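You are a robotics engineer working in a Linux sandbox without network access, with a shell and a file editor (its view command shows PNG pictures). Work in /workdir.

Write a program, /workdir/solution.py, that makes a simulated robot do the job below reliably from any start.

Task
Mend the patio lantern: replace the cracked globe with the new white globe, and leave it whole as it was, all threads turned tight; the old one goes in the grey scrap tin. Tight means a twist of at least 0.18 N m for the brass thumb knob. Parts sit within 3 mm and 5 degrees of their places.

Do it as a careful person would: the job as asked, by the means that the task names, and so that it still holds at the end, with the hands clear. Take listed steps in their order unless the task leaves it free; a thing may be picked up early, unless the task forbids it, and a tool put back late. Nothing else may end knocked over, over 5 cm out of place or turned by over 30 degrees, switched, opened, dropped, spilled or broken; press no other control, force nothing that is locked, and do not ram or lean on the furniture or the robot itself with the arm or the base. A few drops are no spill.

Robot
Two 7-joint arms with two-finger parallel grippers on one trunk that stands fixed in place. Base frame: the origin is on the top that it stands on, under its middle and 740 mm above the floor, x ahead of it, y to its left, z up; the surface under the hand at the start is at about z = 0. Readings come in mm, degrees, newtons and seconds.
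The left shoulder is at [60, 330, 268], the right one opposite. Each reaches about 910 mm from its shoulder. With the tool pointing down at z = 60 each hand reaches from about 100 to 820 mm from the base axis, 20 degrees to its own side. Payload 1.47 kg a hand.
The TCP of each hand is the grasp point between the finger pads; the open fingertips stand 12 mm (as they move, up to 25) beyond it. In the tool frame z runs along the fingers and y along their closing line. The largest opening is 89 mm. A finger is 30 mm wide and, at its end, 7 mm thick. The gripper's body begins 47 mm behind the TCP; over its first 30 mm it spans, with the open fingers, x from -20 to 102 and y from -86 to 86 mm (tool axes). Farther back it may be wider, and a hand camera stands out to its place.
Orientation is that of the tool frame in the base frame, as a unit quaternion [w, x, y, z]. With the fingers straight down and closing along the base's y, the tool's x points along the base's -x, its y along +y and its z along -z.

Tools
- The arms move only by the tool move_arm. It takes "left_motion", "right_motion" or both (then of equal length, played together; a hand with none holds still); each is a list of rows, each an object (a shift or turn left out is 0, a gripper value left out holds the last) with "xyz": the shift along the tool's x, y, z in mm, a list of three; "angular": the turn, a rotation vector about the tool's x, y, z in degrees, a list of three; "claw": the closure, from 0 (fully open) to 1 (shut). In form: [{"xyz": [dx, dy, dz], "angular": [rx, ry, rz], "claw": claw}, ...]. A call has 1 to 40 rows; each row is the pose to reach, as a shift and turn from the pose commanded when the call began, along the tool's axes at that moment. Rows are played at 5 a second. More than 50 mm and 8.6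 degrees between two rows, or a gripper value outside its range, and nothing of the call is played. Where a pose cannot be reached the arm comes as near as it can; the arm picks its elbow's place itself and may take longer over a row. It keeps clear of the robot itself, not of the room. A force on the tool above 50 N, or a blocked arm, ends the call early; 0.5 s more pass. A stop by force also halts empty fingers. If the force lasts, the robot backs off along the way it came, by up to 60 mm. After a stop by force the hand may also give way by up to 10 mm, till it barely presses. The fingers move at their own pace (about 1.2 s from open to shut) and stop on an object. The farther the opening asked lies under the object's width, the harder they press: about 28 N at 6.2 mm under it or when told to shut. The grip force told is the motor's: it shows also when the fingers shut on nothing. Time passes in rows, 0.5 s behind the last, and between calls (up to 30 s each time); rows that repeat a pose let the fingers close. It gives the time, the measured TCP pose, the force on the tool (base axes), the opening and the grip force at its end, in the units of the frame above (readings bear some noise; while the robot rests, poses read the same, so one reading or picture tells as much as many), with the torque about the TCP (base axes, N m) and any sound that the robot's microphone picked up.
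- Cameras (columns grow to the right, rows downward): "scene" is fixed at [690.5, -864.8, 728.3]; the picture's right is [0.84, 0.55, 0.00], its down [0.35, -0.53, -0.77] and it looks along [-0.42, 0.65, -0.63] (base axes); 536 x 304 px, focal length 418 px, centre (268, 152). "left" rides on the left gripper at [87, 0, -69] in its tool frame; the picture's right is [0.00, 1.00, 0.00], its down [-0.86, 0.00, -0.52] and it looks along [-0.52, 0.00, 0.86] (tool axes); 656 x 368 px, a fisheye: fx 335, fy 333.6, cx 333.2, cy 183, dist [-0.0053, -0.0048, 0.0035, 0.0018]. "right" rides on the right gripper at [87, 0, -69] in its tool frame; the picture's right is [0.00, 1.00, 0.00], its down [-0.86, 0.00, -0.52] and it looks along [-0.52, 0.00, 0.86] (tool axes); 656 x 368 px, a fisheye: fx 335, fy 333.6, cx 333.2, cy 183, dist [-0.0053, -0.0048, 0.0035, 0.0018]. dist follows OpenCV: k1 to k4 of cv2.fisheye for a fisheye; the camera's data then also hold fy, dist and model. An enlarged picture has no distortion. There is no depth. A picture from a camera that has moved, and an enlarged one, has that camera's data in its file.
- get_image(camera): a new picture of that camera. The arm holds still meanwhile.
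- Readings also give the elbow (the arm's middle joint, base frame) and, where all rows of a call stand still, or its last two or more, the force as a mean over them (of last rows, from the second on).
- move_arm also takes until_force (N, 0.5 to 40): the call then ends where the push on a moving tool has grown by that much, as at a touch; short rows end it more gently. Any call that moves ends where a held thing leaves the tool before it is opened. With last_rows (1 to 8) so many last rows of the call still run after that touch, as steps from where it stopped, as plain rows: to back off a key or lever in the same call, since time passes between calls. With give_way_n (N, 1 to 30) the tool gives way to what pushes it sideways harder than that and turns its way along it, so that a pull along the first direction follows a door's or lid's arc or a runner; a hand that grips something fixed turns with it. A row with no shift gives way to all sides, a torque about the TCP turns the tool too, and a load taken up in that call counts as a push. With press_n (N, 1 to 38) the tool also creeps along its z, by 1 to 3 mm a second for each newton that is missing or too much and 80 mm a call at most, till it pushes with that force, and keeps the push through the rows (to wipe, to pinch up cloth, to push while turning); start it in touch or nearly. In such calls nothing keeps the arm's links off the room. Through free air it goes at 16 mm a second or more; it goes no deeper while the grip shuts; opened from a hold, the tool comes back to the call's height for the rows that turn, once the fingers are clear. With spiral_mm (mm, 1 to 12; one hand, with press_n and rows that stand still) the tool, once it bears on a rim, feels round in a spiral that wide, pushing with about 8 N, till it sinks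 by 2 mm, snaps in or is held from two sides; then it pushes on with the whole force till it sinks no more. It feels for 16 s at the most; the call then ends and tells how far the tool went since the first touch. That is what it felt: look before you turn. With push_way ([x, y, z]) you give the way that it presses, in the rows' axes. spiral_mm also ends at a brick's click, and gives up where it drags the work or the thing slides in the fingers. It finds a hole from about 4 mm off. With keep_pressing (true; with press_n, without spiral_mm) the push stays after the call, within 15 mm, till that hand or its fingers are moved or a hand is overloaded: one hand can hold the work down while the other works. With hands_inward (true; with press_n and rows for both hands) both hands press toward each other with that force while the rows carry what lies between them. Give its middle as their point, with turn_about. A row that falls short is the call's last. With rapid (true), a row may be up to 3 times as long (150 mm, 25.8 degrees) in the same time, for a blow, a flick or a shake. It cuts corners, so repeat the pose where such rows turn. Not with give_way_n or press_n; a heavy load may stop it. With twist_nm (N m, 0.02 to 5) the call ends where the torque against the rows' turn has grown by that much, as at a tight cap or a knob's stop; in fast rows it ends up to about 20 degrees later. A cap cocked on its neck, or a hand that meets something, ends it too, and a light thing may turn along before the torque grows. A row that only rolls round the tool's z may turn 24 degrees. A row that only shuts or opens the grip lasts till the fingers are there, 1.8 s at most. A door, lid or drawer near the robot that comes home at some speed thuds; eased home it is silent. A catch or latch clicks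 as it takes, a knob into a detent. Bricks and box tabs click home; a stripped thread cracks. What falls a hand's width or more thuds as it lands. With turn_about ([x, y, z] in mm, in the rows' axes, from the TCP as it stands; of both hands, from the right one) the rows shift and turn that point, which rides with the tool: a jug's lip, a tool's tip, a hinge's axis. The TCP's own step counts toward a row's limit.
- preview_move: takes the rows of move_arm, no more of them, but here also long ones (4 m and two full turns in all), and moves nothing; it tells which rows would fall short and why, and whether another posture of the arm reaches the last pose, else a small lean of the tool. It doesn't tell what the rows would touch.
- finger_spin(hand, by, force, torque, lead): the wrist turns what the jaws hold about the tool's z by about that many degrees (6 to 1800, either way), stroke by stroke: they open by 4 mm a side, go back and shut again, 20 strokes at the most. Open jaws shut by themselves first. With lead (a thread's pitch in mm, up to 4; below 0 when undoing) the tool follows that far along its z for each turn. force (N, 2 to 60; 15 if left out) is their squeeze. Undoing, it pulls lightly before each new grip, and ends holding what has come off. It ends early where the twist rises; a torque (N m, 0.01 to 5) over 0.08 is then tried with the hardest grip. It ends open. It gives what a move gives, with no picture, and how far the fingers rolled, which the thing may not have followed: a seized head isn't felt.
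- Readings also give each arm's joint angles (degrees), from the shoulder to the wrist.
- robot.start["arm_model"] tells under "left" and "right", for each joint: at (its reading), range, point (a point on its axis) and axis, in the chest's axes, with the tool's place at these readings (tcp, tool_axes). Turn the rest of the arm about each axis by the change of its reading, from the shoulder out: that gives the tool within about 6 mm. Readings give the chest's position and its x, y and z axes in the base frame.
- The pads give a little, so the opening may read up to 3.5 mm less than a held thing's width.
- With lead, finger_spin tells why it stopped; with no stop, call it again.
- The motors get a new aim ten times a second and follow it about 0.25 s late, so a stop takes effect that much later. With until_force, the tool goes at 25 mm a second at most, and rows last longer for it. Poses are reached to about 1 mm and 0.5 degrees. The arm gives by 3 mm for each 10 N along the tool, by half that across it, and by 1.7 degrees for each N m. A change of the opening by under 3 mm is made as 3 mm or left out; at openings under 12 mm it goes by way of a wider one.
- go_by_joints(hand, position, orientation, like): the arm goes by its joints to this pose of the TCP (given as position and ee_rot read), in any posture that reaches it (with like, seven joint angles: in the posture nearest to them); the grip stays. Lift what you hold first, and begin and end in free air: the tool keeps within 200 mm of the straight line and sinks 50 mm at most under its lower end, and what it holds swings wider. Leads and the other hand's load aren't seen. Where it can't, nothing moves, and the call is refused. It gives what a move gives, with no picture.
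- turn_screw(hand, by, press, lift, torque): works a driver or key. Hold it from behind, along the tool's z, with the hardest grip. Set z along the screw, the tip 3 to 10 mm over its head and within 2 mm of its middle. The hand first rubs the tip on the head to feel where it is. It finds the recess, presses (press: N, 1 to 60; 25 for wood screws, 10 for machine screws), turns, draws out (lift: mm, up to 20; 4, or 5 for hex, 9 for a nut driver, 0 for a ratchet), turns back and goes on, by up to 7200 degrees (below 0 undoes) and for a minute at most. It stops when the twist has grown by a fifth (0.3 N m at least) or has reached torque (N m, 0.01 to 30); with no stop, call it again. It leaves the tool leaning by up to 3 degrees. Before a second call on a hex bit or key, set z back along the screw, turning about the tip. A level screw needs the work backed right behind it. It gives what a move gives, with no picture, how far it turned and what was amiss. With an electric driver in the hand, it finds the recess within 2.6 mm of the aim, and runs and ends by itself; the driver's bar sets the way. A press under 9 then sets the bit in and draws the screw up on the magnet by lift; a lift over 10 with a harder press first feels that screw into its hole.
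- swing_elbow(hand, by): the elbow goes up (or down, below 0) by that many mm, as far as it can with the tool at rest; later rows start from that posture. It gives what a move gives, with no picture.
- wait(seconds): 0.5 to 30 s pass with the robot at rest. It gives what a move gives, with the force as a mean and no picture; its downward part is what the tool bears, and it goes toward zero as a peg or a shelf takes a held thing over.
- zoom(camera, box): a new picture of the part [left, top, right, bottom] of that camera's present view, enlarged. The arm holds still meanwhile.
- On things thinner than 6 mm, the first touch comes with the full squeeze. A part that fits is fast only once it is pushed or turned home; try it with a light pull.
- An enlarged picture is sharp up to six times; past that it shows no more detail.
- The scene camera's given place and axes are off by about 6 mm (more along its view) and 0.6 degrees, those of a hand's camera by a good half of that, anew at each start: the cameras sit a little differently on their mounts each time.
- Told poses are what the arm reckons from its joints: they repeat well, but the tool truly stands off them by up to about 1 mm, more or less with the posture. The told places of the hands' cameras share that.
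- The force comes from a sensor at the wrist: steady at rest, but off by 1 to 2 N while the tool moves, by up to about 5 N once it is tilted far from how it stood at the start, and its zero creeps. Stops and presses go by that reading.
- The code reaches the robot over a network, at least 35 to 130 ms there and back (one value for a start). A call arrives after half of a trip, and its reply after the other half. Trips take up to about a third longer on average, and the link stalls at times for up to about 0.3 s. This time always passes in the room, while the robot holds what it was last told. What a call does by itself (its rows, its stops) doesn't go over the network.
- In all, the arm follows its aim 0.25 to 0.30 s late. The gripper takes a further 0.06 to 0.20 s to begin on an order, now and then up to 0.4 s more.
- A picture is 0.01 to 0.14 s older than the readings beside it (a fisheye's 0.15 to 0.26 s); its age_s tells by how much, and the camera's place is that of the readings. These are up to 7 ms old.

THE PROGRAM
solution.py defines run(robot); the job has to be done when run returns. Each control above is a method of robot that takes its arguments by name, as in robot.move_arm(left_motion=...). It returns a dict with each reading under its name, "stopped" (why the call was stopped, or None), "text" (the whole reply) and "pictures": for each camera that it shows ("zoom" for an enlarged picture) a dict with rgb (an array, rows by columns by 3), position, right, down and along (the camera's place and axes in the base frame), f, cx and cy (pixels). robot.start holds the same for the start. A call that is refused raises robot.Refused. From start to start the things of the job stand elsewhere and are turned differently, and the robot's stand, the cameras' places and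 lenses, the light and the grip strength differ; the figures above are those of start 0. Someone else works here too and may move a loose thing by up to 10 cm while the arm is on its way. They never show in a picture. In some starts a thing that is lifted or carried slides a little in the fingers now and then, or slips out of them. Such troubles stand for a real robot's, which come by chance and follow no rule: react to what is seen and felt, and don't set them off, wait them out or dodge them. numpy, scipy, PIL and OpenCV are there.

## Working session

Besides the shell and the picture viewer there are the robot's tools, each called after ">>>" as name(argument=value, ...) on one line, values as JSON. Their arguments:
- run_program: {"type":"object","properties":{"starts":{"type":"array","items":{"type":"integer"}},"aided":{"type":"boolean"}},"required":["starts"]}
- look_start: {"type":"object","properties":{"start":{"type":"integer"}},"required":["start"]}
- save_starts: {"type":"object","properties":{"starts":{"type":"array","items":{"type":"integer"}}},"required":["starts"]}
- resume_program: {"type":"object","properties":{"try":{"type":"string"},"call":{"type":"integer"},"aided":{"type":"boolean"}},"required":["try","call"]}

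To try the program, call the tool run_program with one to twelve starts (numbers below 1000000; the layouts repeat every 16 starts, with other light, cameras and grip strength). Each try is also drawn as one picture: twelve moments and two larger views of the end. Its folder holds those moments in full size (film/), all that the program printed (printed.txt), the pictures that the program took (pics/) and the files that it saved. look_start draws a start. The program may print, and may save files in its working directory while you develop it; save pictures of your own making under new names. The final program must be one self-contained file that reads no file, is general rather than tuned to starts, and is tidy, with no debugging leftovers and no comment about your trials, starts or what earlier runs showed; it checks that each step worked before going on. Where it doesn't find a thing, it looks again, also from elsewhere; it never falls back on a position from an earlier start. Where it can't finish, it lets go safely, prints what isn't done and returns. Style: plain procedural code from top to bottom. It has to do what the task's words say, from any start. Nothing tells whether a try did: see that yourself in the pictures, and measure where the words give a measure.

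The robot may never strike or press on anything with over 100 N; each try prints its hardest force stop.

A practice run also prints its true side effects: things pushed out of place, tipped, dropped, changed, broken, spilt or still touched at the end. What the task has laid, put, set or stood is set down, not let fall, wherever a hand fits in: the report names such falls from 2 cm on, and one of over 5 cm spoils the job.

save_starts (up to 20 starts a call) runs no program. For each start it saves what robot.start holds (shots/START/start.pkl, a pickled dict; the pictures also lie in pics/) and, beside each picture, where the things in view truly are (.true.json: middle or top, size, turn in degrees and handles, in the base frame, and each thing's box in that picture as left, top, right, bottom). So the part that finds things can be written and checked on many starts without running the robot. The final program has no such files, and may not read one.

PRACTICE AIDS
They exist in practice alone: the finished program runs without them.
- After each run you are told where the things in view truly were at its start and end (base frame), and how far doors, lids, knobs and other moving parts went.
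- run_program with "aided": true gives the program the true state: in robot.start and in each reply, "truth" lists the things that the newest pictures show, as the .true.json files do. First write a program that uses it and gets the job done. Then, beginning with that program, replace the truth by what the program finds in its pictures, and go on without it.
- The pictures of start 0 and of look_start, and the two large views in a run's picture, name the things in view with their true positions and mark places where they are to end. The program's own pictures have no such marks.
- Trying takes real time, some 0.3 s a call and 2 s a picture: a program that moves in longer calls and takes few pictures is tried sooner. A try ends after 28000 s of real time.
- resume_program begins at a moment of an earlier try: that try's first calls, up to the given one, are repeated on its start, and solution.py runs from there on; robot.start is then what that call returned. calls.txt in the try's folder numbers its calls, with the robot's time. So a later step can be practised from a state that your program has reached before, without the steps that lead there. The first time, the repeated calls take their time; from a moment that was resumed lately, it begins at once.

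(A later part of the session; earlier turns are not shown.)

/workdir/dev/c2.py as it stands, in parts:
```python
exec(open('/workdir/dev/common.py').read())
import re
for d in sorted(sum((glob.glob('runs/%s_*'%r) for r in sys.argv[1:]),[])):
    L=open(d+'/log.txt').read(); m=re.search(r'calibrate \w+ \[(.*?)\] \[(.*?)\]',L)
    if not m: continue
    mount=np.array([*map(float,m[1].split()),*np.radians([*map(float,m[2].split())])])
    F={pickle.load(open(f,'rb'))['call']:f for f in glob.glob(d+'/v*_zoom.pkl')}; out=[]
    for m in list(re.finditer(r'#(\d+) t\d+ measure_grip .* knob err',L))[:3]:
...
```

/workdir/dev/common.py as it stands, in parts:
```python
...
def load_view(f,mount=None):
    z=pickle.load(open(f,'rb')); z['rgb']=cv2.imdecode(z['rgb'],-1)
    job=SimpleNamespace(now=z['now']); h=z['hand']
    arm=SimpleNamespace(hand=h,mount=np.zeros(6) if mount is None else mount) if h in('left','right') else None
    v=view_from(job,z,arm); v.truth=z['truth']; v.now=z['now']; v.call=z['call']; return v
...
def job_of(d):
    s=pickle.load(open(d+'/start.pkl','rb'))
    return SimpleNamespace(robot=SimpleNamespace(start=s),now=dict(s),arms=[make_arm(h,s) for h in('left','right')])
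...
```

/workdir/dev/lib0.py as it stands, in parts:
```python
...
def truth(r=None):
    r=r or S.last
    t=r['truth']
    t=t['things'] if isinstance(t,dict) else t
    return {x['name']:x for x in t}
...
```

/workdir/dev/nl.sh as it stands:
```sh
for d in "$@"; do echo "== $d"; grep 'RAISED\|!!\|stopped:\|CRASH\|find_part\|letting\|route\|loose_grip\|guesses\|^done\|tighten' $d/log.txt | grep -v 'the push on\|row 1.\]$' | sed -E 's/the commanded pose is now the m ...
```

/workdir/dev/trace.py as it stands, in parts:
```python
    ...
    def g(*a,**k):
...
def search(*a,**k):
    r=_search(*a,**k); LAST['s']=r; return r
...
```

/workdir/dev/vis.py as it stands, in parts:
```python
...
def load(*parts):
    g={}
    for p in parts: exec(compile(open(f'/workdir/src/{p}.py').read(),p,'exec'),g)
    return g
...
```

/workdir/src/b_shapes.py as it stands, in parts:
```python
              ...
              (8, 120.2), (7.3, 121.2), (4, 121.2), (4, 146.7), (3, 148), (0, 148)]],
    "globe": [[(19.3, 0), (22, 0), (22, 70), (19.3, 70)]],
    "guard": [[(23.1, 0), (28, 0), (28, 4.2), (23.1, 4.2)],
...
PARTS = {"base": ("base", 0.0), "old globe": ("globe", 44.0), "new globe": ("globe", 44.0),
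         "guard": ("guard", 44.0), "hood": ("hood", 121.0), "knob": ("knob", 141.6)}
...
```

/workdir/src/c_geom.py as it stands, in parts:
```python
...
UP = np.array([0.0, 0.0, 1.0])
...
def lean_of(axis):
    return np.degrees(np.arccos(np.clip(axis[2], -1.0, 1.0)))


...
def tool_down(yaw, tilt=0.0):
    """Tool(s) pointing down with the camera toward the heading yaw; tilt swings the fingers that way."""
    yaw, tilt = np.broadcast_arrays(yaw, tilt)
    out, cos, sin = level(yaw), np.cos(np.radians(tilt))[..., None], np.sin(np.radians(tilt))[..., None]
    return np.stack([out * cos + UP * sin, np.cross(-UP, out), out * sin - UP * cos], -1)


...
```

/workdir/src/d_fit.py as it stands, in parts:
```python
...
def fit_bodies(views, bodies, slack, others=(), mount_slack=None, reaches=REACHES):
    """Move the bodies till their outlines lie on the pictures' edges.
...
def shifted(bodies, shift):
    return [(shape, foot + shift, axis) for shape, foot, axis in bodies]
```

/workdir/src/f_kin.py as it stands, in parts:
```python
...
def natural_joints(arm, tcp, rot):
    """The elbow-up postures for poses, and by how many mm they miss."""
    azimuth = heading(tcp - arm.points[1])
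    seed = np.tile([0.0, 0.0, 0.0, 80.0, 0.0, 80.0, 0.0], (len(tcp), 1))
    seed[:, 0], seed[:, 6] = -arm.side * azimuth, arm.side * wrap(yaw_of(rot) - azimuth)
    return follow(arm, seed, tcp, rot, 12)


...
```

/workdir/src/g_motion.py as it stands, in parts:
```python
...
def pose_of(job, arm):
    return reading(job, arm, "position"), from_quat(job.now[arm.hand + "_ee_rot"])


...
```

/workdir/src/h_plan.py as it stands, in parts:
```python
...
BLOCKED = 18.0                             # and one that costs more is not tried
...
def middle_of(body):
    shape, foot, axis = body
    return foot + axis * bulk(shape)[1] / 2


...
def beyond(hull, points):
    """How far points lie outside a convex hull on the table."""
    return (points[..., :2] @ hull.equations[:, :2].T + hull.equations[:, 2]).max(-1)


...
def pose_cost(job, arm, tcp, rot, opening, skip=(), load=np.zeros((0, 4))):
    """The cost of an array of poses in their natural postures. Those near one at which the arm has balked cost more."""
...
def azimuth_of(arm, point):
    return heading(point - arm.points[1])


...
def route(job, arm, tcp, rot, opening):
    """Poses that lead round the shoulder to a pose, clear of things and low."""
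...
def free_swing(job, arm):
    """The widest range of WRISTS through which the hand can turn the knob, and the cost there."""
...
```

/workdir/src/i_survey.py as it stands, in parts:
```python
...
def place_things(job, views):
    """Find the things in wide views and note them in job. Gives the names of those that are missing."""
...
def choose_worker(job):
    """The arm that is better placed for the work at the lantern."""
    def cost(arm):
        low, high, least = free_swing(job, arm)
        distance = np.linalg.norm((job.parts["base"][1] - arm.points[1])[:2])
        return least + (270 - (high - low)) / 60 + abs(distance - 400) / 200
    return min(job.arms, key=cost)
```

>>> run_program(starts=[1,2,8,11,13,15,210,216,220,221,222,223], aided=true)

```text
start 1: the program ran to its end; ended at 669 s after 403 calls; force stops 0; side effects: none; picture: runs/026_start1/film.png
truly, at the start (base frame, mm): lantern base middle [686.0, -191.0, 74.0], turned -82.0 degrees; new white globe middle [798.0, 72.0, 35.0], turned 34.0 degrees; wire guard middle [686.0, -191.0, 82.0], turned -82.0 degrees; lantern hood middle [686.0, -191.0, 131.0], turned -82.0 degrees; brass thumb knob middle [686.0, -191.0, 151.0], turned -82.0 degrees; cracked globe middle [686.0, -191.0, 79.0], turned -82.0 degrees; lantern scrap top [300.0, 20.0, 4.0], turned 0.0 degrees; grey scrap tin middle [300.0, 20.0, 15.0], turned 0.0 degrees
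truly, at the end (base frame, mm): lantern base middle [679.0, -188.0, 74.0], turned -81.0 degrees; new white globe middle [679.0, -187.0, 79.0], turned -12.0 degrees; wire guard middle [679.0, -186.0, 82.0], turned -88.0 degrees; lantern hood middle [679.0, -187.0, 131.0], turned -63.0 degrees; brass thumb knob middle [679.0, -188.0, 151.0], turned -37.0 degrees; cracked globe middle [300.0, 23.0, 39.0], turned -38.0 degrees; lantern scrap top [300.0, 20.0, 4.0], turned 0.0 degrees

start 2: the program ran to its end; ended at 685 s after 424 calls; force stops 0; side effects: none; picture: runs/026_start2/film.png
truly, at the start (base frame, mm): lantern base middle [473.0, 282.0, 74.0], turned 80.0 degrees; new white globe middle [546.0, 124.0, 35.0], turned -10.0 degrees; wire guard middle [473.0, 282.0, 82.0], turned 80.0 degrees; lantern hood middle [473.0, 282.0, 131.0], turned 80.0 degrees; brass thumb knob middle [473.0, 282.0, 151.0], turned 80.0 degrees; cracked globe middle [473.0, 282.0, 79.0], turned 80.0 degrees; lantern scrap top [800.0, -20.0, 4.0], turned 180.0 degrees; lantern leaflet middle [654.0, -266.0, 133.0], turned -179.0 degrees
truly, at the end (base frame, mm): lantern base middle [462.0, 285.0, 74.0], turned 77.0 degrees; new white globe middle [461.0, 285.0, 79.0], turned 52.0 degrees; wire guard middle [462.0, 284.0, 82.0], turned 31.0 degrees; lantern hood middle [463.0, 285.0, 131.0], turned 101.0 degrees; brass thumb knob middle [462.0, 285.0, 151.0], turned -137.0 degrees; cracked globe middle [801.0, -19.0, 39.0], turned 103.0 degrees; lantern scrap top [800.0, -20.0, 4.0], turned 180.0 degrees

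start 8: the program ran to its end; ended at 582 s after 366 calls; force stops 0; side effects: none; picture: runs/026_start8/film.png
truly, at the start (base frame, mm): lantern base middle [164.0, -194.0, 74.0], turned -131.0 degrees; new white globe middle [345.0, -194.0, 35.0], turned 4.0 degrees; wire guard middle [164.0, -194.0, 82.0], turned -131.0 degrees; lantern hood middle [164.0, -194.0, 131.0], turned -131.0 degrees; brass thumb knob middle [164.0, -194.0, 151.0], turned -131.0 degrees; cracked globe middle [164.0, -194.0, 79.0], turned -131.0 degrees; lantern scrap top [370.0, 150.0, 4.0], turned -90.0 degrees; lantern leaflet middle [649.0, -43.0, 133.0], turned -85.0 degrees; grey scrap tin middle [370.0, 150.0, 15.0], turned -90.0 degrees
truly, at the end (base frame, mm): lantern base middle [157.0, -198.0, 74.0], turned -123.0 degrees; new white globe middle [158.0, -197.0, 79.0], turned -37.0 degrees; wire guard middle [158.0, -197.0, 82.0], turned -153.0 degrees; lantern hood middle [157.0, -198.0, 131.0], turned -101.0 degrees; brass thumb knob middle [157.0, -198.0, 151.0], turned -30.0 degrees; cracked globe middle [372.0, 150.0, 39.0], turned -21.0 degrees; lantern scrap top [370.0, 150.0, 4.0], turned -90.0 degrees

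start 11: the program ran to its end; ended at 880 s after 535 calls; force stops 0; side effects: none; picture: runs/026_start11/film.png
truly, at the start (base frame, mm): lantern base middle [237.0, 108.0, 74.0], turned 48.0 degrees; new white globe middle [519.0, -103.0, 35.0], turned -68.0 degrees; wire guard middle [237.0, 108.0, 82.0], turned 48.0 degrees; lantern hood middle [237.0, 108.0, 131.0], turned 48.0 degrees; brass thumb knob middle [237.0, 108.0, 151.0], turned 48.0 degrees; cracked globe middle [237.0, 108.0, 79.0], turned 48.0 degrees; lantern scrap top [800.0, -20.0, 4.0], turned 180.0 degrees
truly, at the end (base frame, mm): lantern base middle [238.0, 104.0, 74.0], turned 54.0 degrees; new white globe middle [197.0, 224.0, 35.0], turned 62.0 degrees; wire guard middle [246.0, -35.0, 38.0], turned 28.0 degrees; lantern hood middle [320.0, 205.0, 11.0], turned 85.0 degrees; brass thumb knob middle [126.0, 158.0, 10.0], turned -132.0 degrees; cracked globe middle [799.0, -24.0, 39.0], turned 38.0 degrees; lantern scrap top [800.0, -20.0, 4.0], turned 180.0 degrees

start 13: the program ran to its end; ended at 585 s after 383 calls; force stops 0; side effects: none; picture: runs/026_start13/film.png
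truly, at the start (base frame, mm): lantern base middle [166.0, -141.0, 74.0], turned 141.0 degrees; new white globe middle [34.0, -210.0, 35.0], turned 62.0 degrees; wire guard middle [166.0, -141.0, 82.0], turned 141.0 degrees; lantern hood middle [166.0, -141.0, 131.0], turned 141.0 degrees; brass thumb knob middle [166.0, -141.0, 151.0], turned 141.0 degrees; cracked globe middle [166.0, -141.0, 79.0], turned 141.0 degrees; lantern scrap top [370.0, 150.0, 4.0], turned -90.0 degrees; lantern leaflet middle [665.0, 34.0, 133.0], turned -101.0 degrees; grey scrap tin middle [370.0, 150.0, 15.0], turned -90.0 degrees
truly, at the end (base frame, mm): lantern base middle [161.0, -147.0, 74.0], turned 151.0 degrees; new white globe middle [162.0, -147.0, 79.0], turned 74.0 degrees; wire guard middle [162.0, -146.0, 82.0], turned 147.0 degrees; lantern hood middle [161.0, -146.0, 131.0], turned 176.0 degrees; brass thumb knob middle [161.0, -147.0, 151.0], turned -114.0 degrees; cracked globe middle [370.0, 150.0, 39.0], turned 140.0 degrees; lantern scrap top [370.0, 150.0, 4.0], turned -90.0 degrees

start 15: the program ran to its end; ended at 50 s after 39 calls; force stops 0; side effects: none; picture: runs/026_start15/film.png
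truly, at the start (base frame, mm): lantern base middle [737.0, -170.0, 74.0], turned -124.0 degrees; new white globe middle [615.0, -108.0, 35.0], turned 54.0 degrees; wire guard middle [737.0, -170.0, 82.0], turned -124.0 degrees; lantern hood middle [737.0, -170.0, 131.0], turned -124.0 degrees; brass thumb knob middle [737.0, -170.0, 151.0], turned -124.0 degrees; cracked globe middle [737.0, -170.0, 79.0], turned -124.0 degrees; lantern scrap top [300.0, 20.0, 4.0], turned 0.0 degrees; lantern leaflet middle [530.0, 279.0, 133.0], turned -20.0 degrees; grey scrap tin middle [300.0, 20.0, 15.0], turned 0.0 degrees
truly, at the end (base frame, mm): lantern base middle [737.0, -170.0, 74.0], turned -124.0 degrees; new white globe middle [615.0, -108.0, 35.0], turned 54.0 degrees; wire guard middle [737.0, -170.0, 82.0], turned -124.0 degrees; lantern hood middle [737.0, -170.0, 131.0], turned -124.0 degrees; brass thumb knob middle [737.0, -170.0, 151.0], turned -124.0 degrees; cracked globe middle [737.0, -170.0, 79.0], turned -124.0 degrees; lantern scrap top [300.0, 20.0, 4.0], turned 0.0 degrees

start 210: the program ran to its end; ended at 582 s after 366 calls; force stops 0; side effects: none; picture: runs/026_start210/film.png
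truly, at the start (base frame, mm): lantern base middle [473.0, 282.0, 74.0], turned 80.0 degrees; new white globe middle [546.0, 124.0, 35.0], turned -10.0 degrees; wire guard middle [473.0, 282.0, 82.0], turned 80.0 degrees; lantern hood middle [473.0, 282.0, 131.0], turned 80.0 degrees; brass thumb knob middle [473.0, 282.0, 151.0], turned 80.0 degrees; cracked globe middle [473.0, 282.0, 79.0], turned 80.0 degrees; lantern scrap top [800.0, -20.0, 4.0], turned 180.0 degrees; lantern leaflet middle [654.0, -266.0, 133.0], turned -179.0 degrees
truly, at the end (base frame, mm): lantern base middle [464.0, 288.0, 74.0], turned 75.0 degrees; new white globe middle [464.0, 289.0, 79.0], turned -1.0 degrees; wire guard middle [464.0, 288.0, 82.0], turned 71.0 degrees; lantern hood middle [464.0, 289.0, 131.0], turned 92.0 degrees; brass thumb knob middle [464.0, 288.0, 151.0], turned -164.0 degrees; cracked globe middle [801.0, -20.0, 39.0], turned 109.0 degrees; lantern scrap top [800.0, -20.0, 4.0], turned 180.0 degrees

start 216: the program ran to its end; ended at 558 s after 364 calls; force stops 0; side effects: none; picture: runs/026_start216/film.png
truly, at the start (base frame, mm): lantern base middle [164.0, -194.0, 74.0], turned -131.0 degrees; new white globe middle [345.0, -194.0, 35.0], turned 4.0 degrees; wire guard middle [164.0, -194.0, 82.0], turned -131.0 degrees; lantern hood middle [164.0, -194.0, 131.0], turned -131.0 degrees; brass thumb knob middle [164.0, -194.0, 151.0], turned -131.0 degrees; cracked globe middle [164.0, -194.0, 79.0], turned -131.0 degrees; lantern scrap top [370.0, 150.0, 4.0], turned -90.0 degrees; grey scrap tin middle [370.0, 150.0, 15.0], turned -90.0 degrees; lantern leaflet middle [649.0, -43.0, 133.0], turned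 -85.0 degrees
truly, at the end (base frame, mm): lantern base middle [159.0, -198.0, 74.0], turned -130.0 degrees; new white globe middle [160.0, -197.0, 79.0], turned -45.0 degrees; wire guard middle [160.0, -198.0, 82.0], turned -159.0 degrees; lantern hood middle [160.0, -197.0, 131.0], turned -111.0 degrees; brass thumb knob middle [159.0, -198.0, 151.0], turned -44.0 degrees; cracked globe middle [371.0, 150.0, 39.0], turned -21.0 degrees; lantern scrap top [370.0, 150.0, 4.0], turned -90.0 degrees

start 220: the program ran to its end; ended at 620 s after 380 calls; force stops 0; side effects: none; picture: runs/026_start220/film.png
truly, at the start (base frame, mm): lantern base middle [283.0, -207.0, 74.0], turned -145.0 degrees; new white globe middle [39.0, 97.0, 35.0], turned -170.0 degrees; wire guard middle [283.0, -207.0, 82.0], turned -145.0 degrees; lantern hood middle [283.0, -207.0, 131.0], turned -145.0 degrees; brass thumb knob middle [283.0, -207.0, 151.0], turned -145.0 degrees; cracked globe middle [283.0, -207.0, 79.0], turned -145.0 degrees; lantern scrap top [370.0, 350.0, 4.0], turned -90.0 degrees; lantern leaflet middle [585.0, 64.0, 133.0], turned -94.0 degrees
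truly, at the end (base frame, mm): lantern base middle [272.0, -205.0, 74.0], turned -148.0 degrees; new white globe middle [271.0, -205.0, 79.0], turned -89.0 degrees; wire guard middle [273.0, -205.0, 82.0], turned -148.0 degrees; lantern hood middle [272.0, -205.0, 131.0], turned -117.0 degrees; brass thumb knob middle [272.0, -205.0, 151.0], turned -56.0 degrees; cracked globe middle [371.0, 347.0, 39.0], turned -34.0 degrees; lantern scrap top [370.0, 350.0, 4.0], turned -90.0 degrees

start 221: the program ran to its end; ended at 653 s after 402 calls; force stops 0; side effects: none; picture: runs/026_start221/film.png
truly, at the start (base frame, mm): lantern base middle [166.0, -141.0, 74.0], turned 141.0 degrees; new white globe middle [34.0, -210.0, 35.0], turned 62.0 degrees; wire guard middle [166.0, -141.0, 82.0], turned 141.0 degrees; lantern hood middle [166.0, -141.0, 131.0], turned 141.0 degrees; brass thumb knob middle [166.0, -141.0, 151.0], turned 141.0 degrees; cracked globe middle [166.0, -141.0, 79.0], turned 141.0 degrees; lantern scrap top [370.0, 150.0, 4.0], turned -90.0 degrees; lantern leaflet middle [665.0, 34.0, 133.0], turned -101.0 degrees; grey scrap tin middle [370.0, 150.0, 15.0], turned -90.0 degrees
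truly, at the end (base frame, mm): lantern base middle [161.0, -151.0, 74.0], turned 145.0 degrees; new white globe middle [162.0, -151.0, 79.0], turned -101.0 degrees; wire guard middle [162.0, -150.0, 82.0], turned 144.0 degrees; lantern hood middle [161.0, -151.0, 131.0], turned 165.0 degrees; brass thumb knob middle [161.0, -151.0, 151.0], turned -104.0 degrees; cracked globe middle [368.0, 149.0, 39.0], turned 138.0 degrees; lantern scrap top [370.0, 150.0, 4.0], turned -90.0 degrees

start 222: the program ran to its end; ended at 667 s after 402 calls; force stops 0; side effects: none; picture: runs/026_start222/film.png
truly, at the start (base frame, mm): lantern base middle [536.0, 217.0, 74.0], turned 82.0 degrees; new white globe middle [402.0, -103.0, 35.0], turned -41.0 degrees; wire guard middle [536.0, 217.0, 82.0], turned 82.0 degrees; lantern hood middle [536.0, 217.0, 131.0], turned 82.0 degrees; brass thumb knob middle [536.0, 217.0, 151.0], turned 82.0 degrees; cracked globe middle [536.0, 217.0, 79.0], turned 82.0 degrees; lantern scrap top [800.0, -20.0, 4.0], turned 180.0 degrees; lantern leaflet middle [680.0, -275.0, 133.0], turned -171.0 degrees
truly, at the end (base frame, mm): lantern base middle [529.0, 221.0, 74.0], turned 86.0 degrees; new white globe middle [529.0, 221.0, 79.0], turned 1.0 degrees; wire guard middle [529.0, 220.0, 82.0], turned 86.0 degrees; lantern hood middle [530.0, 220.0, 131.0], turned 122.0 degrees; brass thumb knob middle [529.0, 221.0, 151.0], turned -113.0 degrees; cracked globe middle [802.0, -18.0, 39.0], turned 100.0 degrees; lantern scrap top [800.0, -20.0, 4.0], turned -180.0 degrees

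start 223: the program ran to its end; ended at 618 s after 389 calls; force stops 0; side effects: none; picture: runs/026_start223/film.png
truly, at the start (base frame, mm): lantern base middle [737.0, -170.0, 74.0], turned -124.0 degrees; new white globe middle [615.0, -108.0, 35.0], turned 54.0 degrees; wire guard middle [737.0, -170.0, 82.0], turned -124.0 degrees; lantern hood middle [737.0, -170.0, 131.0], turned -124.0 degrees; brass thumb knob middle [737.0, -170.0, 151.0], turned -124.0 degrees; cracked globe middle [737.0, -170.0, 79.0], turned -124.0 degrees; lantern scrap top [300.0, 20.0, 4.0], turned 0.0 degrees; grey scrap tin middle [300.0, 20.0, 15.0], turned 0.0 degrees; lantern leaflet middle [530.0, 279.0, 133.0], turned -20.0 degrees
truly, at the end (base frame, mm): lantern base middle [736.0, -170.0, 74.0], turned -121.0 degrees; new white globe middle [735.0, -170.0, 79.0], turned 51.0 degrees; wire guard middle [736.0, -170.0, 82.0], turned -119.0 degrees; lantern hood middle [736.0, -169.0, 131.0], turned -106.0 degrees; brass thumb knob middle [736.0, -170.0, 151.0], turned 59.0 degrees; cracked globe middle [299.0, 21.0, 39.0], turned -82.0 degrees; lantern scrap top [300.0, 20.0, 4.0], turned 0.0 degrees
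```

```bash
cd /workdir && sh dev/nl.sh runs/026_start{1,2,8,11,13,15,210,216,220,221,222,223} 2>&1 | uniq -f1 | head -120
```

```text
== runs/026_start1
#207 hover_over RAISED Mishap('the guard is not where it was', 'guard')
   guesses 0.86[504 37]
#221 find_part True sh0.89 [0 -0 1] guard err[-0 0 -0] tilt 0.1/0
#372 tighten True 0.23
done
== runs/026_start2
#237 travel RAISED Mishap('the hood slipped out', 'hood')
   guesses 0.92[415 106]
#251 find_part True sh1.01 [-0 -0 1] hood err[1 -0 -0] tilt 0.1/0
#253 hover_over RAISED Mishap('the hood is not where it was', 'hood')
   guesses 0.91[355 82]
#267 find_part True sh1.00 [-0 -0 1] hood err[0 -0 -0] tilt 0.0/0
#396 tighten True 0.23
done
== runs/026_start8
#337 tighten True 0.23
done
== runs/026_start11
#174 hover_over RAISED Mishap('the new globe is not where it was', 'new globe')
   guesses 0.86[616 -74] 0.47[565 -86] 0.41[634 -86]
#190 find_part True sh0.65 [-0 -0 1] new globe err[1 -1 -0] tilt 0.1/0
#209 put_on RAISED Mishap('the new globe is not on its seat', 'new globe')
#259 stack RAISED Mishap('the new globe does not go onto its seat', 'new globe')
#288 put_on RAISED Mishap('the new globe is not on its seat', 'new globe')
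#390 stack RAISED Mishap('the new globe does not go onto its seat', 'new globe')
#392 travel RAISED Mishap('the new globe slipped out', 'new globe')
   guesses 0.57[144 104] 0.42[246 191]
#406 find_part True sh0.72 [-0 -0 -0] new globe err[1 -0 0] tilt 90.2/90
#406 loose_grip new globe left cost 66 [122 72 39] tilt -5 roll -0.50
#406 loose_grip new globe right cost 8 [126 71 37] tilt 0 roll 0.26
   guesses 0.80[372 86] 0.47[306 89] 0.39[327 44]
#433 find_part True sh0.69 [0 -0 0] new globe err[0 -0 0] tilt 89.9/90
#433 loose_grip new globe left cost 79 [371 58 43] tilt 0 roll -0.71
#433 loose_grip new globe right cost 1 [387 51 31] tilt 55 roll -0.00
#472 put_on RAISED Mishap('the new globe is not on its seat', 'new globe')
#521 stack RAISED Mishap('the new globe does not go onto its seat', 'new globe')
stopped: the new globe does not go onto its seat. Not done: put on the new globe; put on the guard; put on the hood; tighten the k
== runs/026_start13
#356 tighten True 0.23
done
== runs/026_start15
#15 route RAISED Mishap('there is no clear way for the arm')
stopped: there is no clear way for the arm. Not done: locate the lantern; unscrew the knob; take off the hood; take off the guard;
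== runs/026_start210
#337 tighten True 0.23
done
== runs/026_start216
#335 tighten True 0.23
done
== runs/026_start220
#204 put_on RAISED Mishap('the new globe is not on its seat', 'new globe')
#350 tighten True 0.23
done
== runs/026_start221
#194 hover_over RAISED Mishap('the new globe is not where it was', 'new globe')
   guesses 0.96[55 -157] 0.61[70 -214] 0.45[73 -142]
#214 find_part True sh0.72 [0 -0 1] new globe err[0 0 -0] tilt 0.1/0
#373 tighten True 0.23
done
== runs/026_start222
#233 hover_over RAISED Mishap('the hood is not where it was', 'hood')
   guesses 0.93[565 68]
#247 find_part True sh1.02 [0 -0 1] hood err[1 0 -0] tilt 0.0/0
#374 tighten True 0.23
done
== runs/026_start223
#357 tighten True 0.23
done
```

```bash
cd /workdir && grep -h 'calibrate r' runs/026_start11/log.txt runs/026_start220/log.txt; sed -n '/^#192/,/^#292/p' runs/026_start11/log.txt | grep -v '!!' | cut -c1-150 | head -48; echo; sed -n '/^#18[5-9]/,/^#225/p' runs/026_start220/log.txt | grep -v '!!' | cut -c1-150 | head -24; head -5 runs/026_start15/log.txt; head -5 runs/026_start223/log.txt
```

```text
#24 t37 calibrate right [3.9 2.2 -5.5] [0.2 0.2 -0.2] base err[0.9 -0.4 0.0] tilt 0.0/0
#30 t43 calibrate right [-2.4 -0.3 -4.8] [0.2 0.2 0.1] base err[-0.6 0.0 0.0] tilt 0.0/0
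#192 t336 measure True s0.94 [-1.0 0.5] new globe err[0.8 -1.0 -0.2]
#196 t342 grasp new globe p[614.3 -76.5 76.4] F[-0.2 -0.1 0.3] T0.00 w-0 op44.4
#199 t349 measure_grip share 0.83 grip[-1.3 0.6 76.6] new globe err[0.6 -0.6 -0.3] tilt 0.3/0
#199 t349 measure True s0.82 [0.5 2.0] base err[0.3 -0.6 0.0]
#202 t352 measure_grip share 0.85 grip[-0.2 0.5 76.6] new globe err[0.4 -0.2 0.2] tilt 0.2/0
#202 t352 measure True s0.81 [0.0 0.0] base err[-0.1 -1.0 0.0]
#206 t358 lower new globe 44.1/44.0 p[238.3 104.9 120.7] F[0.2 -0.2 0.6] T0.01 w-1 op44.0
#209 t361 measure True s0.82 [-1.0 -1.0] base err[-0.3 -1.5 0.0] new globe err[0.7 0.0 3.2]
#209 t361 find_on_lantern new globe True z47.2
#209 t361 put_on RAISED Mishap('the new globe is not on its seat', 'new globe')
trying again: the new globe is not on its seat
#213 t365 measure True s0.82 [0.5 0.5] base err[0.3 -1.0 0.0] new globe err[1.3 0.5 3.5]
#213 t365 find_on_lantern new globe True z47.5
#213 t365 find_again new globe DONE
#215 t367 measure True s0.81 [-1.0 -1.0] base err[0.1 -1.1 0.0] new globe err[1.1 0.5 3.5]
#218 t372 settle [-0.2 0.2 1.0]
#219 t375 grasp new globe p[239.3 105.6 123.6] F[-0.2 -0.2 -0.1] T0.00 w-0 op44.0
#222 t381 measure_grip share 0.73 grip[-0.3 0.6 76.3] new globe err[0.6 0.6 3.9] tilt 0.4/0
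#222 t381 measure True s0.83 [0.5 0.5] base err[0.2 -0.7 0.0]
#225 t386 settle [-0.2 0.3 0.9]
#226 t386 measure_grip share 0.85 grip[0.9 0.8 76.3] new globe err[1.8 1.6 3.9] tilt 0.2/0
#226 t386 measure True s0.80 [0.0 0.0] base err[0.2 -1.2 0.0]
#229 t390 lower new globe 48.6/44.0 p[238.3 102.6 124.9] F[0.6 1.0 0.8] T0.01 w-0 op44.0
#231 t391 measure_grip share 0.82 grip[3.1 0.5 77.1] new globe err[1.1 1.0 2.2] tilt 3.8/3
#231 t391 measure True s0.82 [0.0 0.0] base err[0.5 -1.4 0.0]
#234 t396 lower new globe 46.5/44.0 p[239.8 106.2 123.7] F[-0.2 0.9 0.7] T-0.01 w0 op44.0
#236 t397 measure_grip share 0.83 grip[4.2 0.5 77.0] new globe err[1.4 0.9 2.5] tilt 0.8/1
#236 t397 measure True s0.80 [0.0 0.0] base err[0.2 -1.1 0.0]
#241 t404 lower new globe 47.2/44.0 p[239.2 105.0 124.3] F[0.5 0.9 0.4] T0.00 w-0 op44.0
#243 t405 measure_grip share 0.83 grip[7.5 0.4 76.7] new globe err[1.3 1.2 1.8] tilt 3.2/3
#243 t405 measure True s0.81 [0.0 0.0] base err[0.2 -1.0 0.0]
#249 t414 lower new globe 46.6/44.0 p[240.8 107.2 123.6] F[-0.2 0.6 0.9] T-0.01 w0 op44.0
#251 t415 measure_grip share 0.85 grip[8.8 -0.2 76.5] new globe err[1.2 1.0 2.8] tilt 0.7/1
#251 t415 measure True s0.81 [0.0 0.0] base err[-0.2 -1.1 0.0]
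#258 t424 lower new globe 46.6/44.0 p[239.1 107.4 123.6] F[0.5 1.1 0.7] T0.02 w-0 op44.0
#259 t426 stack RAISED Mishap('the new globe does not go onto its seat', 'new globe')
trying again: the new globe does not go onto its seat
#262 t432 measure_grip share 0.95 grip[9.3 0.1 76.5] new globe err[0.9 0.4 1.8] tilt 0.9/1
#265 t438 lower new globe 2.2/0.0 p[200.1 232.1 79.2] F[0.0 0.1 0.7] T0.00 w-0 op43.6
#268 t440 measure True s0.96 [-0.5 -3.5] new globe err[1.2 -0.3 0.0]
#268 t440 put_down True tilt -9 w-0
#270 t442 measure True s0.94 [-1.0 -1.0] new globe err[0.4 -0.3 0.0]
#273 t446 settle [0.4 0.4 0.1]
#274 t448 grasp new globe p[197.9 227.1 75.6] F[0.4 0.0 -0.1] T0.00 w-0 op43.6
#277 t452 measure_grip share 0.86 grip[0.5 0.5 75.6] new globe err[0.9 -0.7 0.4] tilt 0.3/0
#277 t452 measure True s0.83 [0.5 0.5] base err[0.4 -0.5 0.0]
#281 t457 measure_grip share 0.86 grip[0.7 0.4 75.6] new globe err[0.3 0.0 0.2] tilt 0.2/0
#281 t457 measure True s0.79 [-1.5 -1.5] base err[-0.1 -1.4 0.0]

#185 t307 measure True s0.91 [2.0 -2.5] new globe err[-0.4 0.1 0.0]
#188 t312 grasp new globe p[42.0 100.9 74.6] F[-0.2 -0.1 0.2] T0.00 w136 op43.9
#191 t326 go_by_joints off [0.3 -0.1 0.4] like [0.3] drift 1
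#192 t326 measure_grip share 0.87 grip[-20.8 0.4 71.5] new globe err[-0.4 0.8 0.7] tilt 0.3/0
#192 t326 measure True s0.84 [0.5 -1.0] base err[-0.7 0.0 0.0]
#196 t330 measure_grip share 0.91 grip[-20.4 0.5 71.3] new globe err[-0.9 0.5 -0.1] tilt 0.8/0
#196 t330 measure True s0.89 [0.0 1.5] base err[-1.4 1.0 0.0]
#201 t338 lower new globe 44.5/44.0 p[278.3 -203.3 118.6] F[0.0 -0.2 1.0] T0.00 w-76 op43.7
#204 t341 measure True s0.90 [0.5 0.5] base err[-1.4 0.3 0.0] new globe err[-0.5 -0.0 2.7]
#204 t341 find_on_lantern new globe True z46.7
#204 t341 put_on RAISED Mishap('the new globe is not on its seat', 'new globe')
trying again: the new globe is not on its seat
#208 t348 go_by_joints off [-0.3 0.4 -0.4] like [0.3] drift 0
#210 t350 measure True s0.86 [0.5 0.5] base err[-0.5 0.5 0.0] new globe err[-0.1 0.7 0.0]
#210 t350 find_on_lantern new globe True z44.0
#210 t350 find_again new globe DONE
#210 t350 put_on new globe DONE
#212 t354 measure True s0.90 [0.5 -1.0] guard err[-0.4 0.1 -0.5]
#216 t360 grasp guard p[201.0 -12.0 82.1] F[0.0 -0.2 0.3] T0.01 w-0 op57.6
#219 t365 measure_grip share 0.80 grip[-0.4 0.2 82.3] guard err[-0.9 0.4 0.4] tilt 0.4/0
#219 t365 measure True s0.84 [0.5 0.5] base err[0.2 0.4 0.0] new globe err[0.3 0.8 0.0]
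#222 t368 measure_grip share 0.81 grip[-0.6 0.0 82.2] guard err[-0.1 -0.1 -0.2] tilt 0.3/0
#222 t368 measure True s0.88 [0.0 0.0] base err[0.0 0.3 0.0] new globe err[0.4 0.5 0.0]
#225 t378 lower guard 44.0/44.0 p[283.7 -206.7 126.2] F[-0.1 -0.3 1.3] T-0.01 w-0 op57.6
#15 t22 survey  DONE
#15 t22 route RAISED Mishap('there is no clear way for the arm')
trying again: there is no clear way for the arm
#17 t25 route RAISED Mishap('there is no clear way for the arm')
trying again: there is no clear way for the arm
#15 t23 survey  DONE
#24 t37 calibrate right [1.3 -3.2 -2.2] [0.1 -0.1 -0.1] base err[0.8 -0.6 0.0] tilt 0.0/0
#27 t47 measure True s0.91 [-0.5 -0.5] base err[0.3 -0.6 0.0] knob err[-0.0 -1.7 0.1]
#30 t51 settle [-0.3 -0.7 0.0]
#31 t53 grasp knob p[736.3 -172.2 168.6] F[-1.7 0.5 0.7] T0.01 w-135 op26.9
```

```bash
cd /workdir && cat > dev/c3.py <<'E'
exec(open('/workdir/dev/common.py').read())
import re
R={}
for d in sorted(sum((glob.glob('runs/%s_*'%r) for r in sys.argv[1:]),[])):
    L=open(d+'/log.txt').read(); m=re.search(r'calibrate \w+ \[(.*?)\] \[(.*?)\]',L)
    if not m: continue
    mount=np.array([*map(float,m[1].split()),*np.radians([*map(float,m[2].split())])])
    F={pickle.load(open(f,'rb'))['call']:f for f in glob.glob(d+'/v*_zoom.pkl')}; done=set()
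    for m in re.finditer(r'#(\d+) t\d+ find_on_lantern (.*) True',L):
        name=m[2]
        if name in done: continue
        done.add(name); v=load_view(F[int(m[1])],mount); order=['base','new globe','guard','hood','knob']; names=order[:order.index(name)]
        t=np.array(v.truth['lantern base']['centre'])*[1,1,0]; below=[(PARTS[n][0],t+UP*PARTS[n][1],UP) for n in names]; body=(PARTS[name][0],t+UP*PARTS[name][1],UP)
        sh,sc=search([v],below+[body],4,1.0); below=shifted(below,sh); body=shifted([body],sh)[0]
        below,_,_=fit_bodies([v],below,[(2,.1,.05)]*len(below),[body])
        sh,sc=search([v],[body],3,1.0,below); body=shifted([body],sh)[0]
        (f,),(s,),_=fit_bodies([v],[body],[(1,2,2)],below); (g,),(s0,),_=fit_bodies([v],[body],[(1,.1,.05)],below)
        ray=middle_of(g)-v.at; ref=below[-1 if name in('guard','knob') else 0][1]; off=(g[1]-ref)[:2]; zz=-(off@ray[:2])/(ray[:2]@ray[:2])*ray[2]
        R.setdefault(name,[]).append((f[1][2]-PARTS[name][1],lean_of(f[2]),zz,np.linalg.norm(off),sc,s0,s))
np.set_printoptions(precision=2)
for n,r in R.items():
    r=np.array(r); print(n,len(r),'cols: free dz, lean, ray dz, off, score, share fixed, share free'); print('  mean',r.mean(0),'\n  min',r.min(0),'\n  max',r.max(0))
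E
python3 dev/c3.py 021 025 026
```

```text
new globe 34 cols: free dz, lean, ray dz, off, score, share fixed, share free
  mean [1.75 0.28 0.14 0.54 0.97 0.78 0.86] 
  min [ 0.87  0.04 -4.93  0.17  0.91  0.36  0.67] 
  max [3.11 0.73 3.83 1.02 1.   1.   0.98]
guard 32 cols: free dz, lean, ray dz, off, score, share fixed, share free
  mean [ 0.11  0.25 -1.31  0.71  0.94  0.84  0.85] 
  min [-0.72  0.04 -7.14  0.1   0.91  0.78  0.77] 
  max [1.13 1.12 0.7  2.01 0.98 0.94 0.95]
hood 31 cols: free dz, lean, ray dz, off, score, share fixed, share free
  mean [ 0.28  0.14 -0.64  0.6   0.92  0.94  0.94] 
  min [-0.82  0.01 -1.47  0.15  0.86  0.89  0.89] 
  max [1.3  0.57 0.78 1.08 0.96 0.97 0.97]
knob 29 cols: free dz, lean, ray dz, off, score, share fixed, share free
  mean [ 0.78  0.72 -0.45  0.85  0.97  0.98  0.96] 
  min [ 0.19  0.08 -1.98  0.38  0.94  0.9   0.81] 
  max [1.67 1.44 1.15 1.52 0.99 1.   1.  ]
```

```bash
cd /workdir && cat dev/p1.py | head -12; cat > /tmp/a.py <<'E'
exec(open('/workdir/dev/common.py').read())
for d in ('runs/026_start15','runs/026_start223'):
    job=job_of(d); V=[load_view(f) for f in sorted(glob.glob(d+'/v00[0-5]_*.pkl'))]; place_things(job,V); job.now.update(V[-1].now)
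    for a in job.arms: a.aim,a.aim_rot=pose_of(job,a)
    arm=job.worker=choose_worker(job); foot=job.parts['base'][1]; print(arm.hand,foot,free_swing(job,arm),job.leaflet)
    rot=tool_down(azimuth_of(arm,foot)-110); BLOCKED=1e9
    P=route(job,arm,foot+UP*196,rot,89.); T,R=map(np.array,zip(*P)); c=pose_cost(job,arm,T,R,89.); print(c); J,miss=natural_joints(arm,T,R); k=c.argmax(); print(T[k],J[k],miss[k], beyond(job.room,T[k]))
    print(job.room.points[job.room.vertices].round())
E
python3 /tmp/a.py; sed -i 's/"globe": \[\[(19.3, 0), (22, 0), (22, 70), (19.3, 70)\]\]/"globe": [[(19.1, 0), (22.3, 0), (22.3, 70), (19.1, 70)]]/' src/b_shapes.py; python3 dev/c3.py 021 025 026 | head -4
```

```text
exec(open('/workdir/dev/common.py').read())
def mkjob(k):
    V=views_of(sdir(k)); job=job_of(sdir(k)); job.now.update(V[-1].now)
    assert not place_things(job,V[:6])
    for a in job.arms:
        a.aim,a.aim_rot=lookout_pose(a,*LOOKOUTS[-1]); job.now[a.hand+'_joint angles']=natural_joints(a,a.aim[None],a.aim_rot[None])[0][0]
    return job
def desc(g,*feet): return '%s %.1f t%.0f w%s'%(g[1].hand[0],g[0],tilt_of(g[2][0]),[int(round(wrap(yaw_of(r)-azimuth_of(g[1],f)))) for r,f in zip(g[2],feet)])
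if __name__=='__main__':
  for k in map(int,sys.argv[1:] or range(16)):
    job=mkjob(k); t0=time.time(); w=job.worker=choose_worker(job); L=job.parts['base'][1]
    out='%2d %s %s'%(k,w.hand[0],[tuple(round(x) for x in free_swing(job,a)) for a in job.arms])
right [ 747.4 -168.3    0. ] (np.float64(-135.0), np.float64(135.0), 6.50971121803868) (array([538.3, 279.9,   0. ]), 339.0)
[ 0.   0.   0.   0.   0.   0.   0.   0.   0.   0.   0.   0.   0.   0.   0.   0.   0.   0.   0.   0.2 19.2]
[ 747.4 -168.3  196. ] [ 13.2  62.1   0.1  27.   -0.1  90.5 110. ] 3.9471764457530645 -300.2120220588017
[[ 896.  492.]
 [ -34.  492.]
 [-200.  480.]
 [-292.  222.]
 [-400. -402.]
 [-400. -576.]
 [-382. -636.]
 [-172. -900.]
 [1004. -900.]
 [1010. -888.]
 [1040. -390.]
 [1070.  468.]
 [1070.  480.]
 [1016.  486.]]
right [ 740.6 -172.     0. ] (np.float64(-135.0), np.float64(135.0), 1.9066056251898833) (array([534.1, 278.7,   0. ]), 339.0)
[0.  0.  0.  0.  0.  0.  0.  0.  0.  0.  0.  0.  0.  0.  0.  0.  0.  0.  0.  0.1 2.7]
[ 740.6 -172.   196. ] [ 13.1  59.1  -0.   32.3   0.   88.6 110. ] 0.00011798325229251483 -309.542983874049
[[1022. -900.]
 [1076.  486.]
 [ 194.  684.]
 [ 182.  684.]
 [ 128.  660.]
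 [-200.  480.]
 [-400.  240.]
 [-400. -756.]
 [-208. -900.]]
new globe 34 cols: free dz, lean, ray dz, off, score, share fixed, share free
  mean [-0.02  0.21  0.67  0.58  0.97  0.94  0.95] 
  min [-0.84  0.03 -5.49  0.11  0.92  0.9   0.89] 
  max [1.54 0.53 4.48 1.2  1.   1.   1.  ]
```

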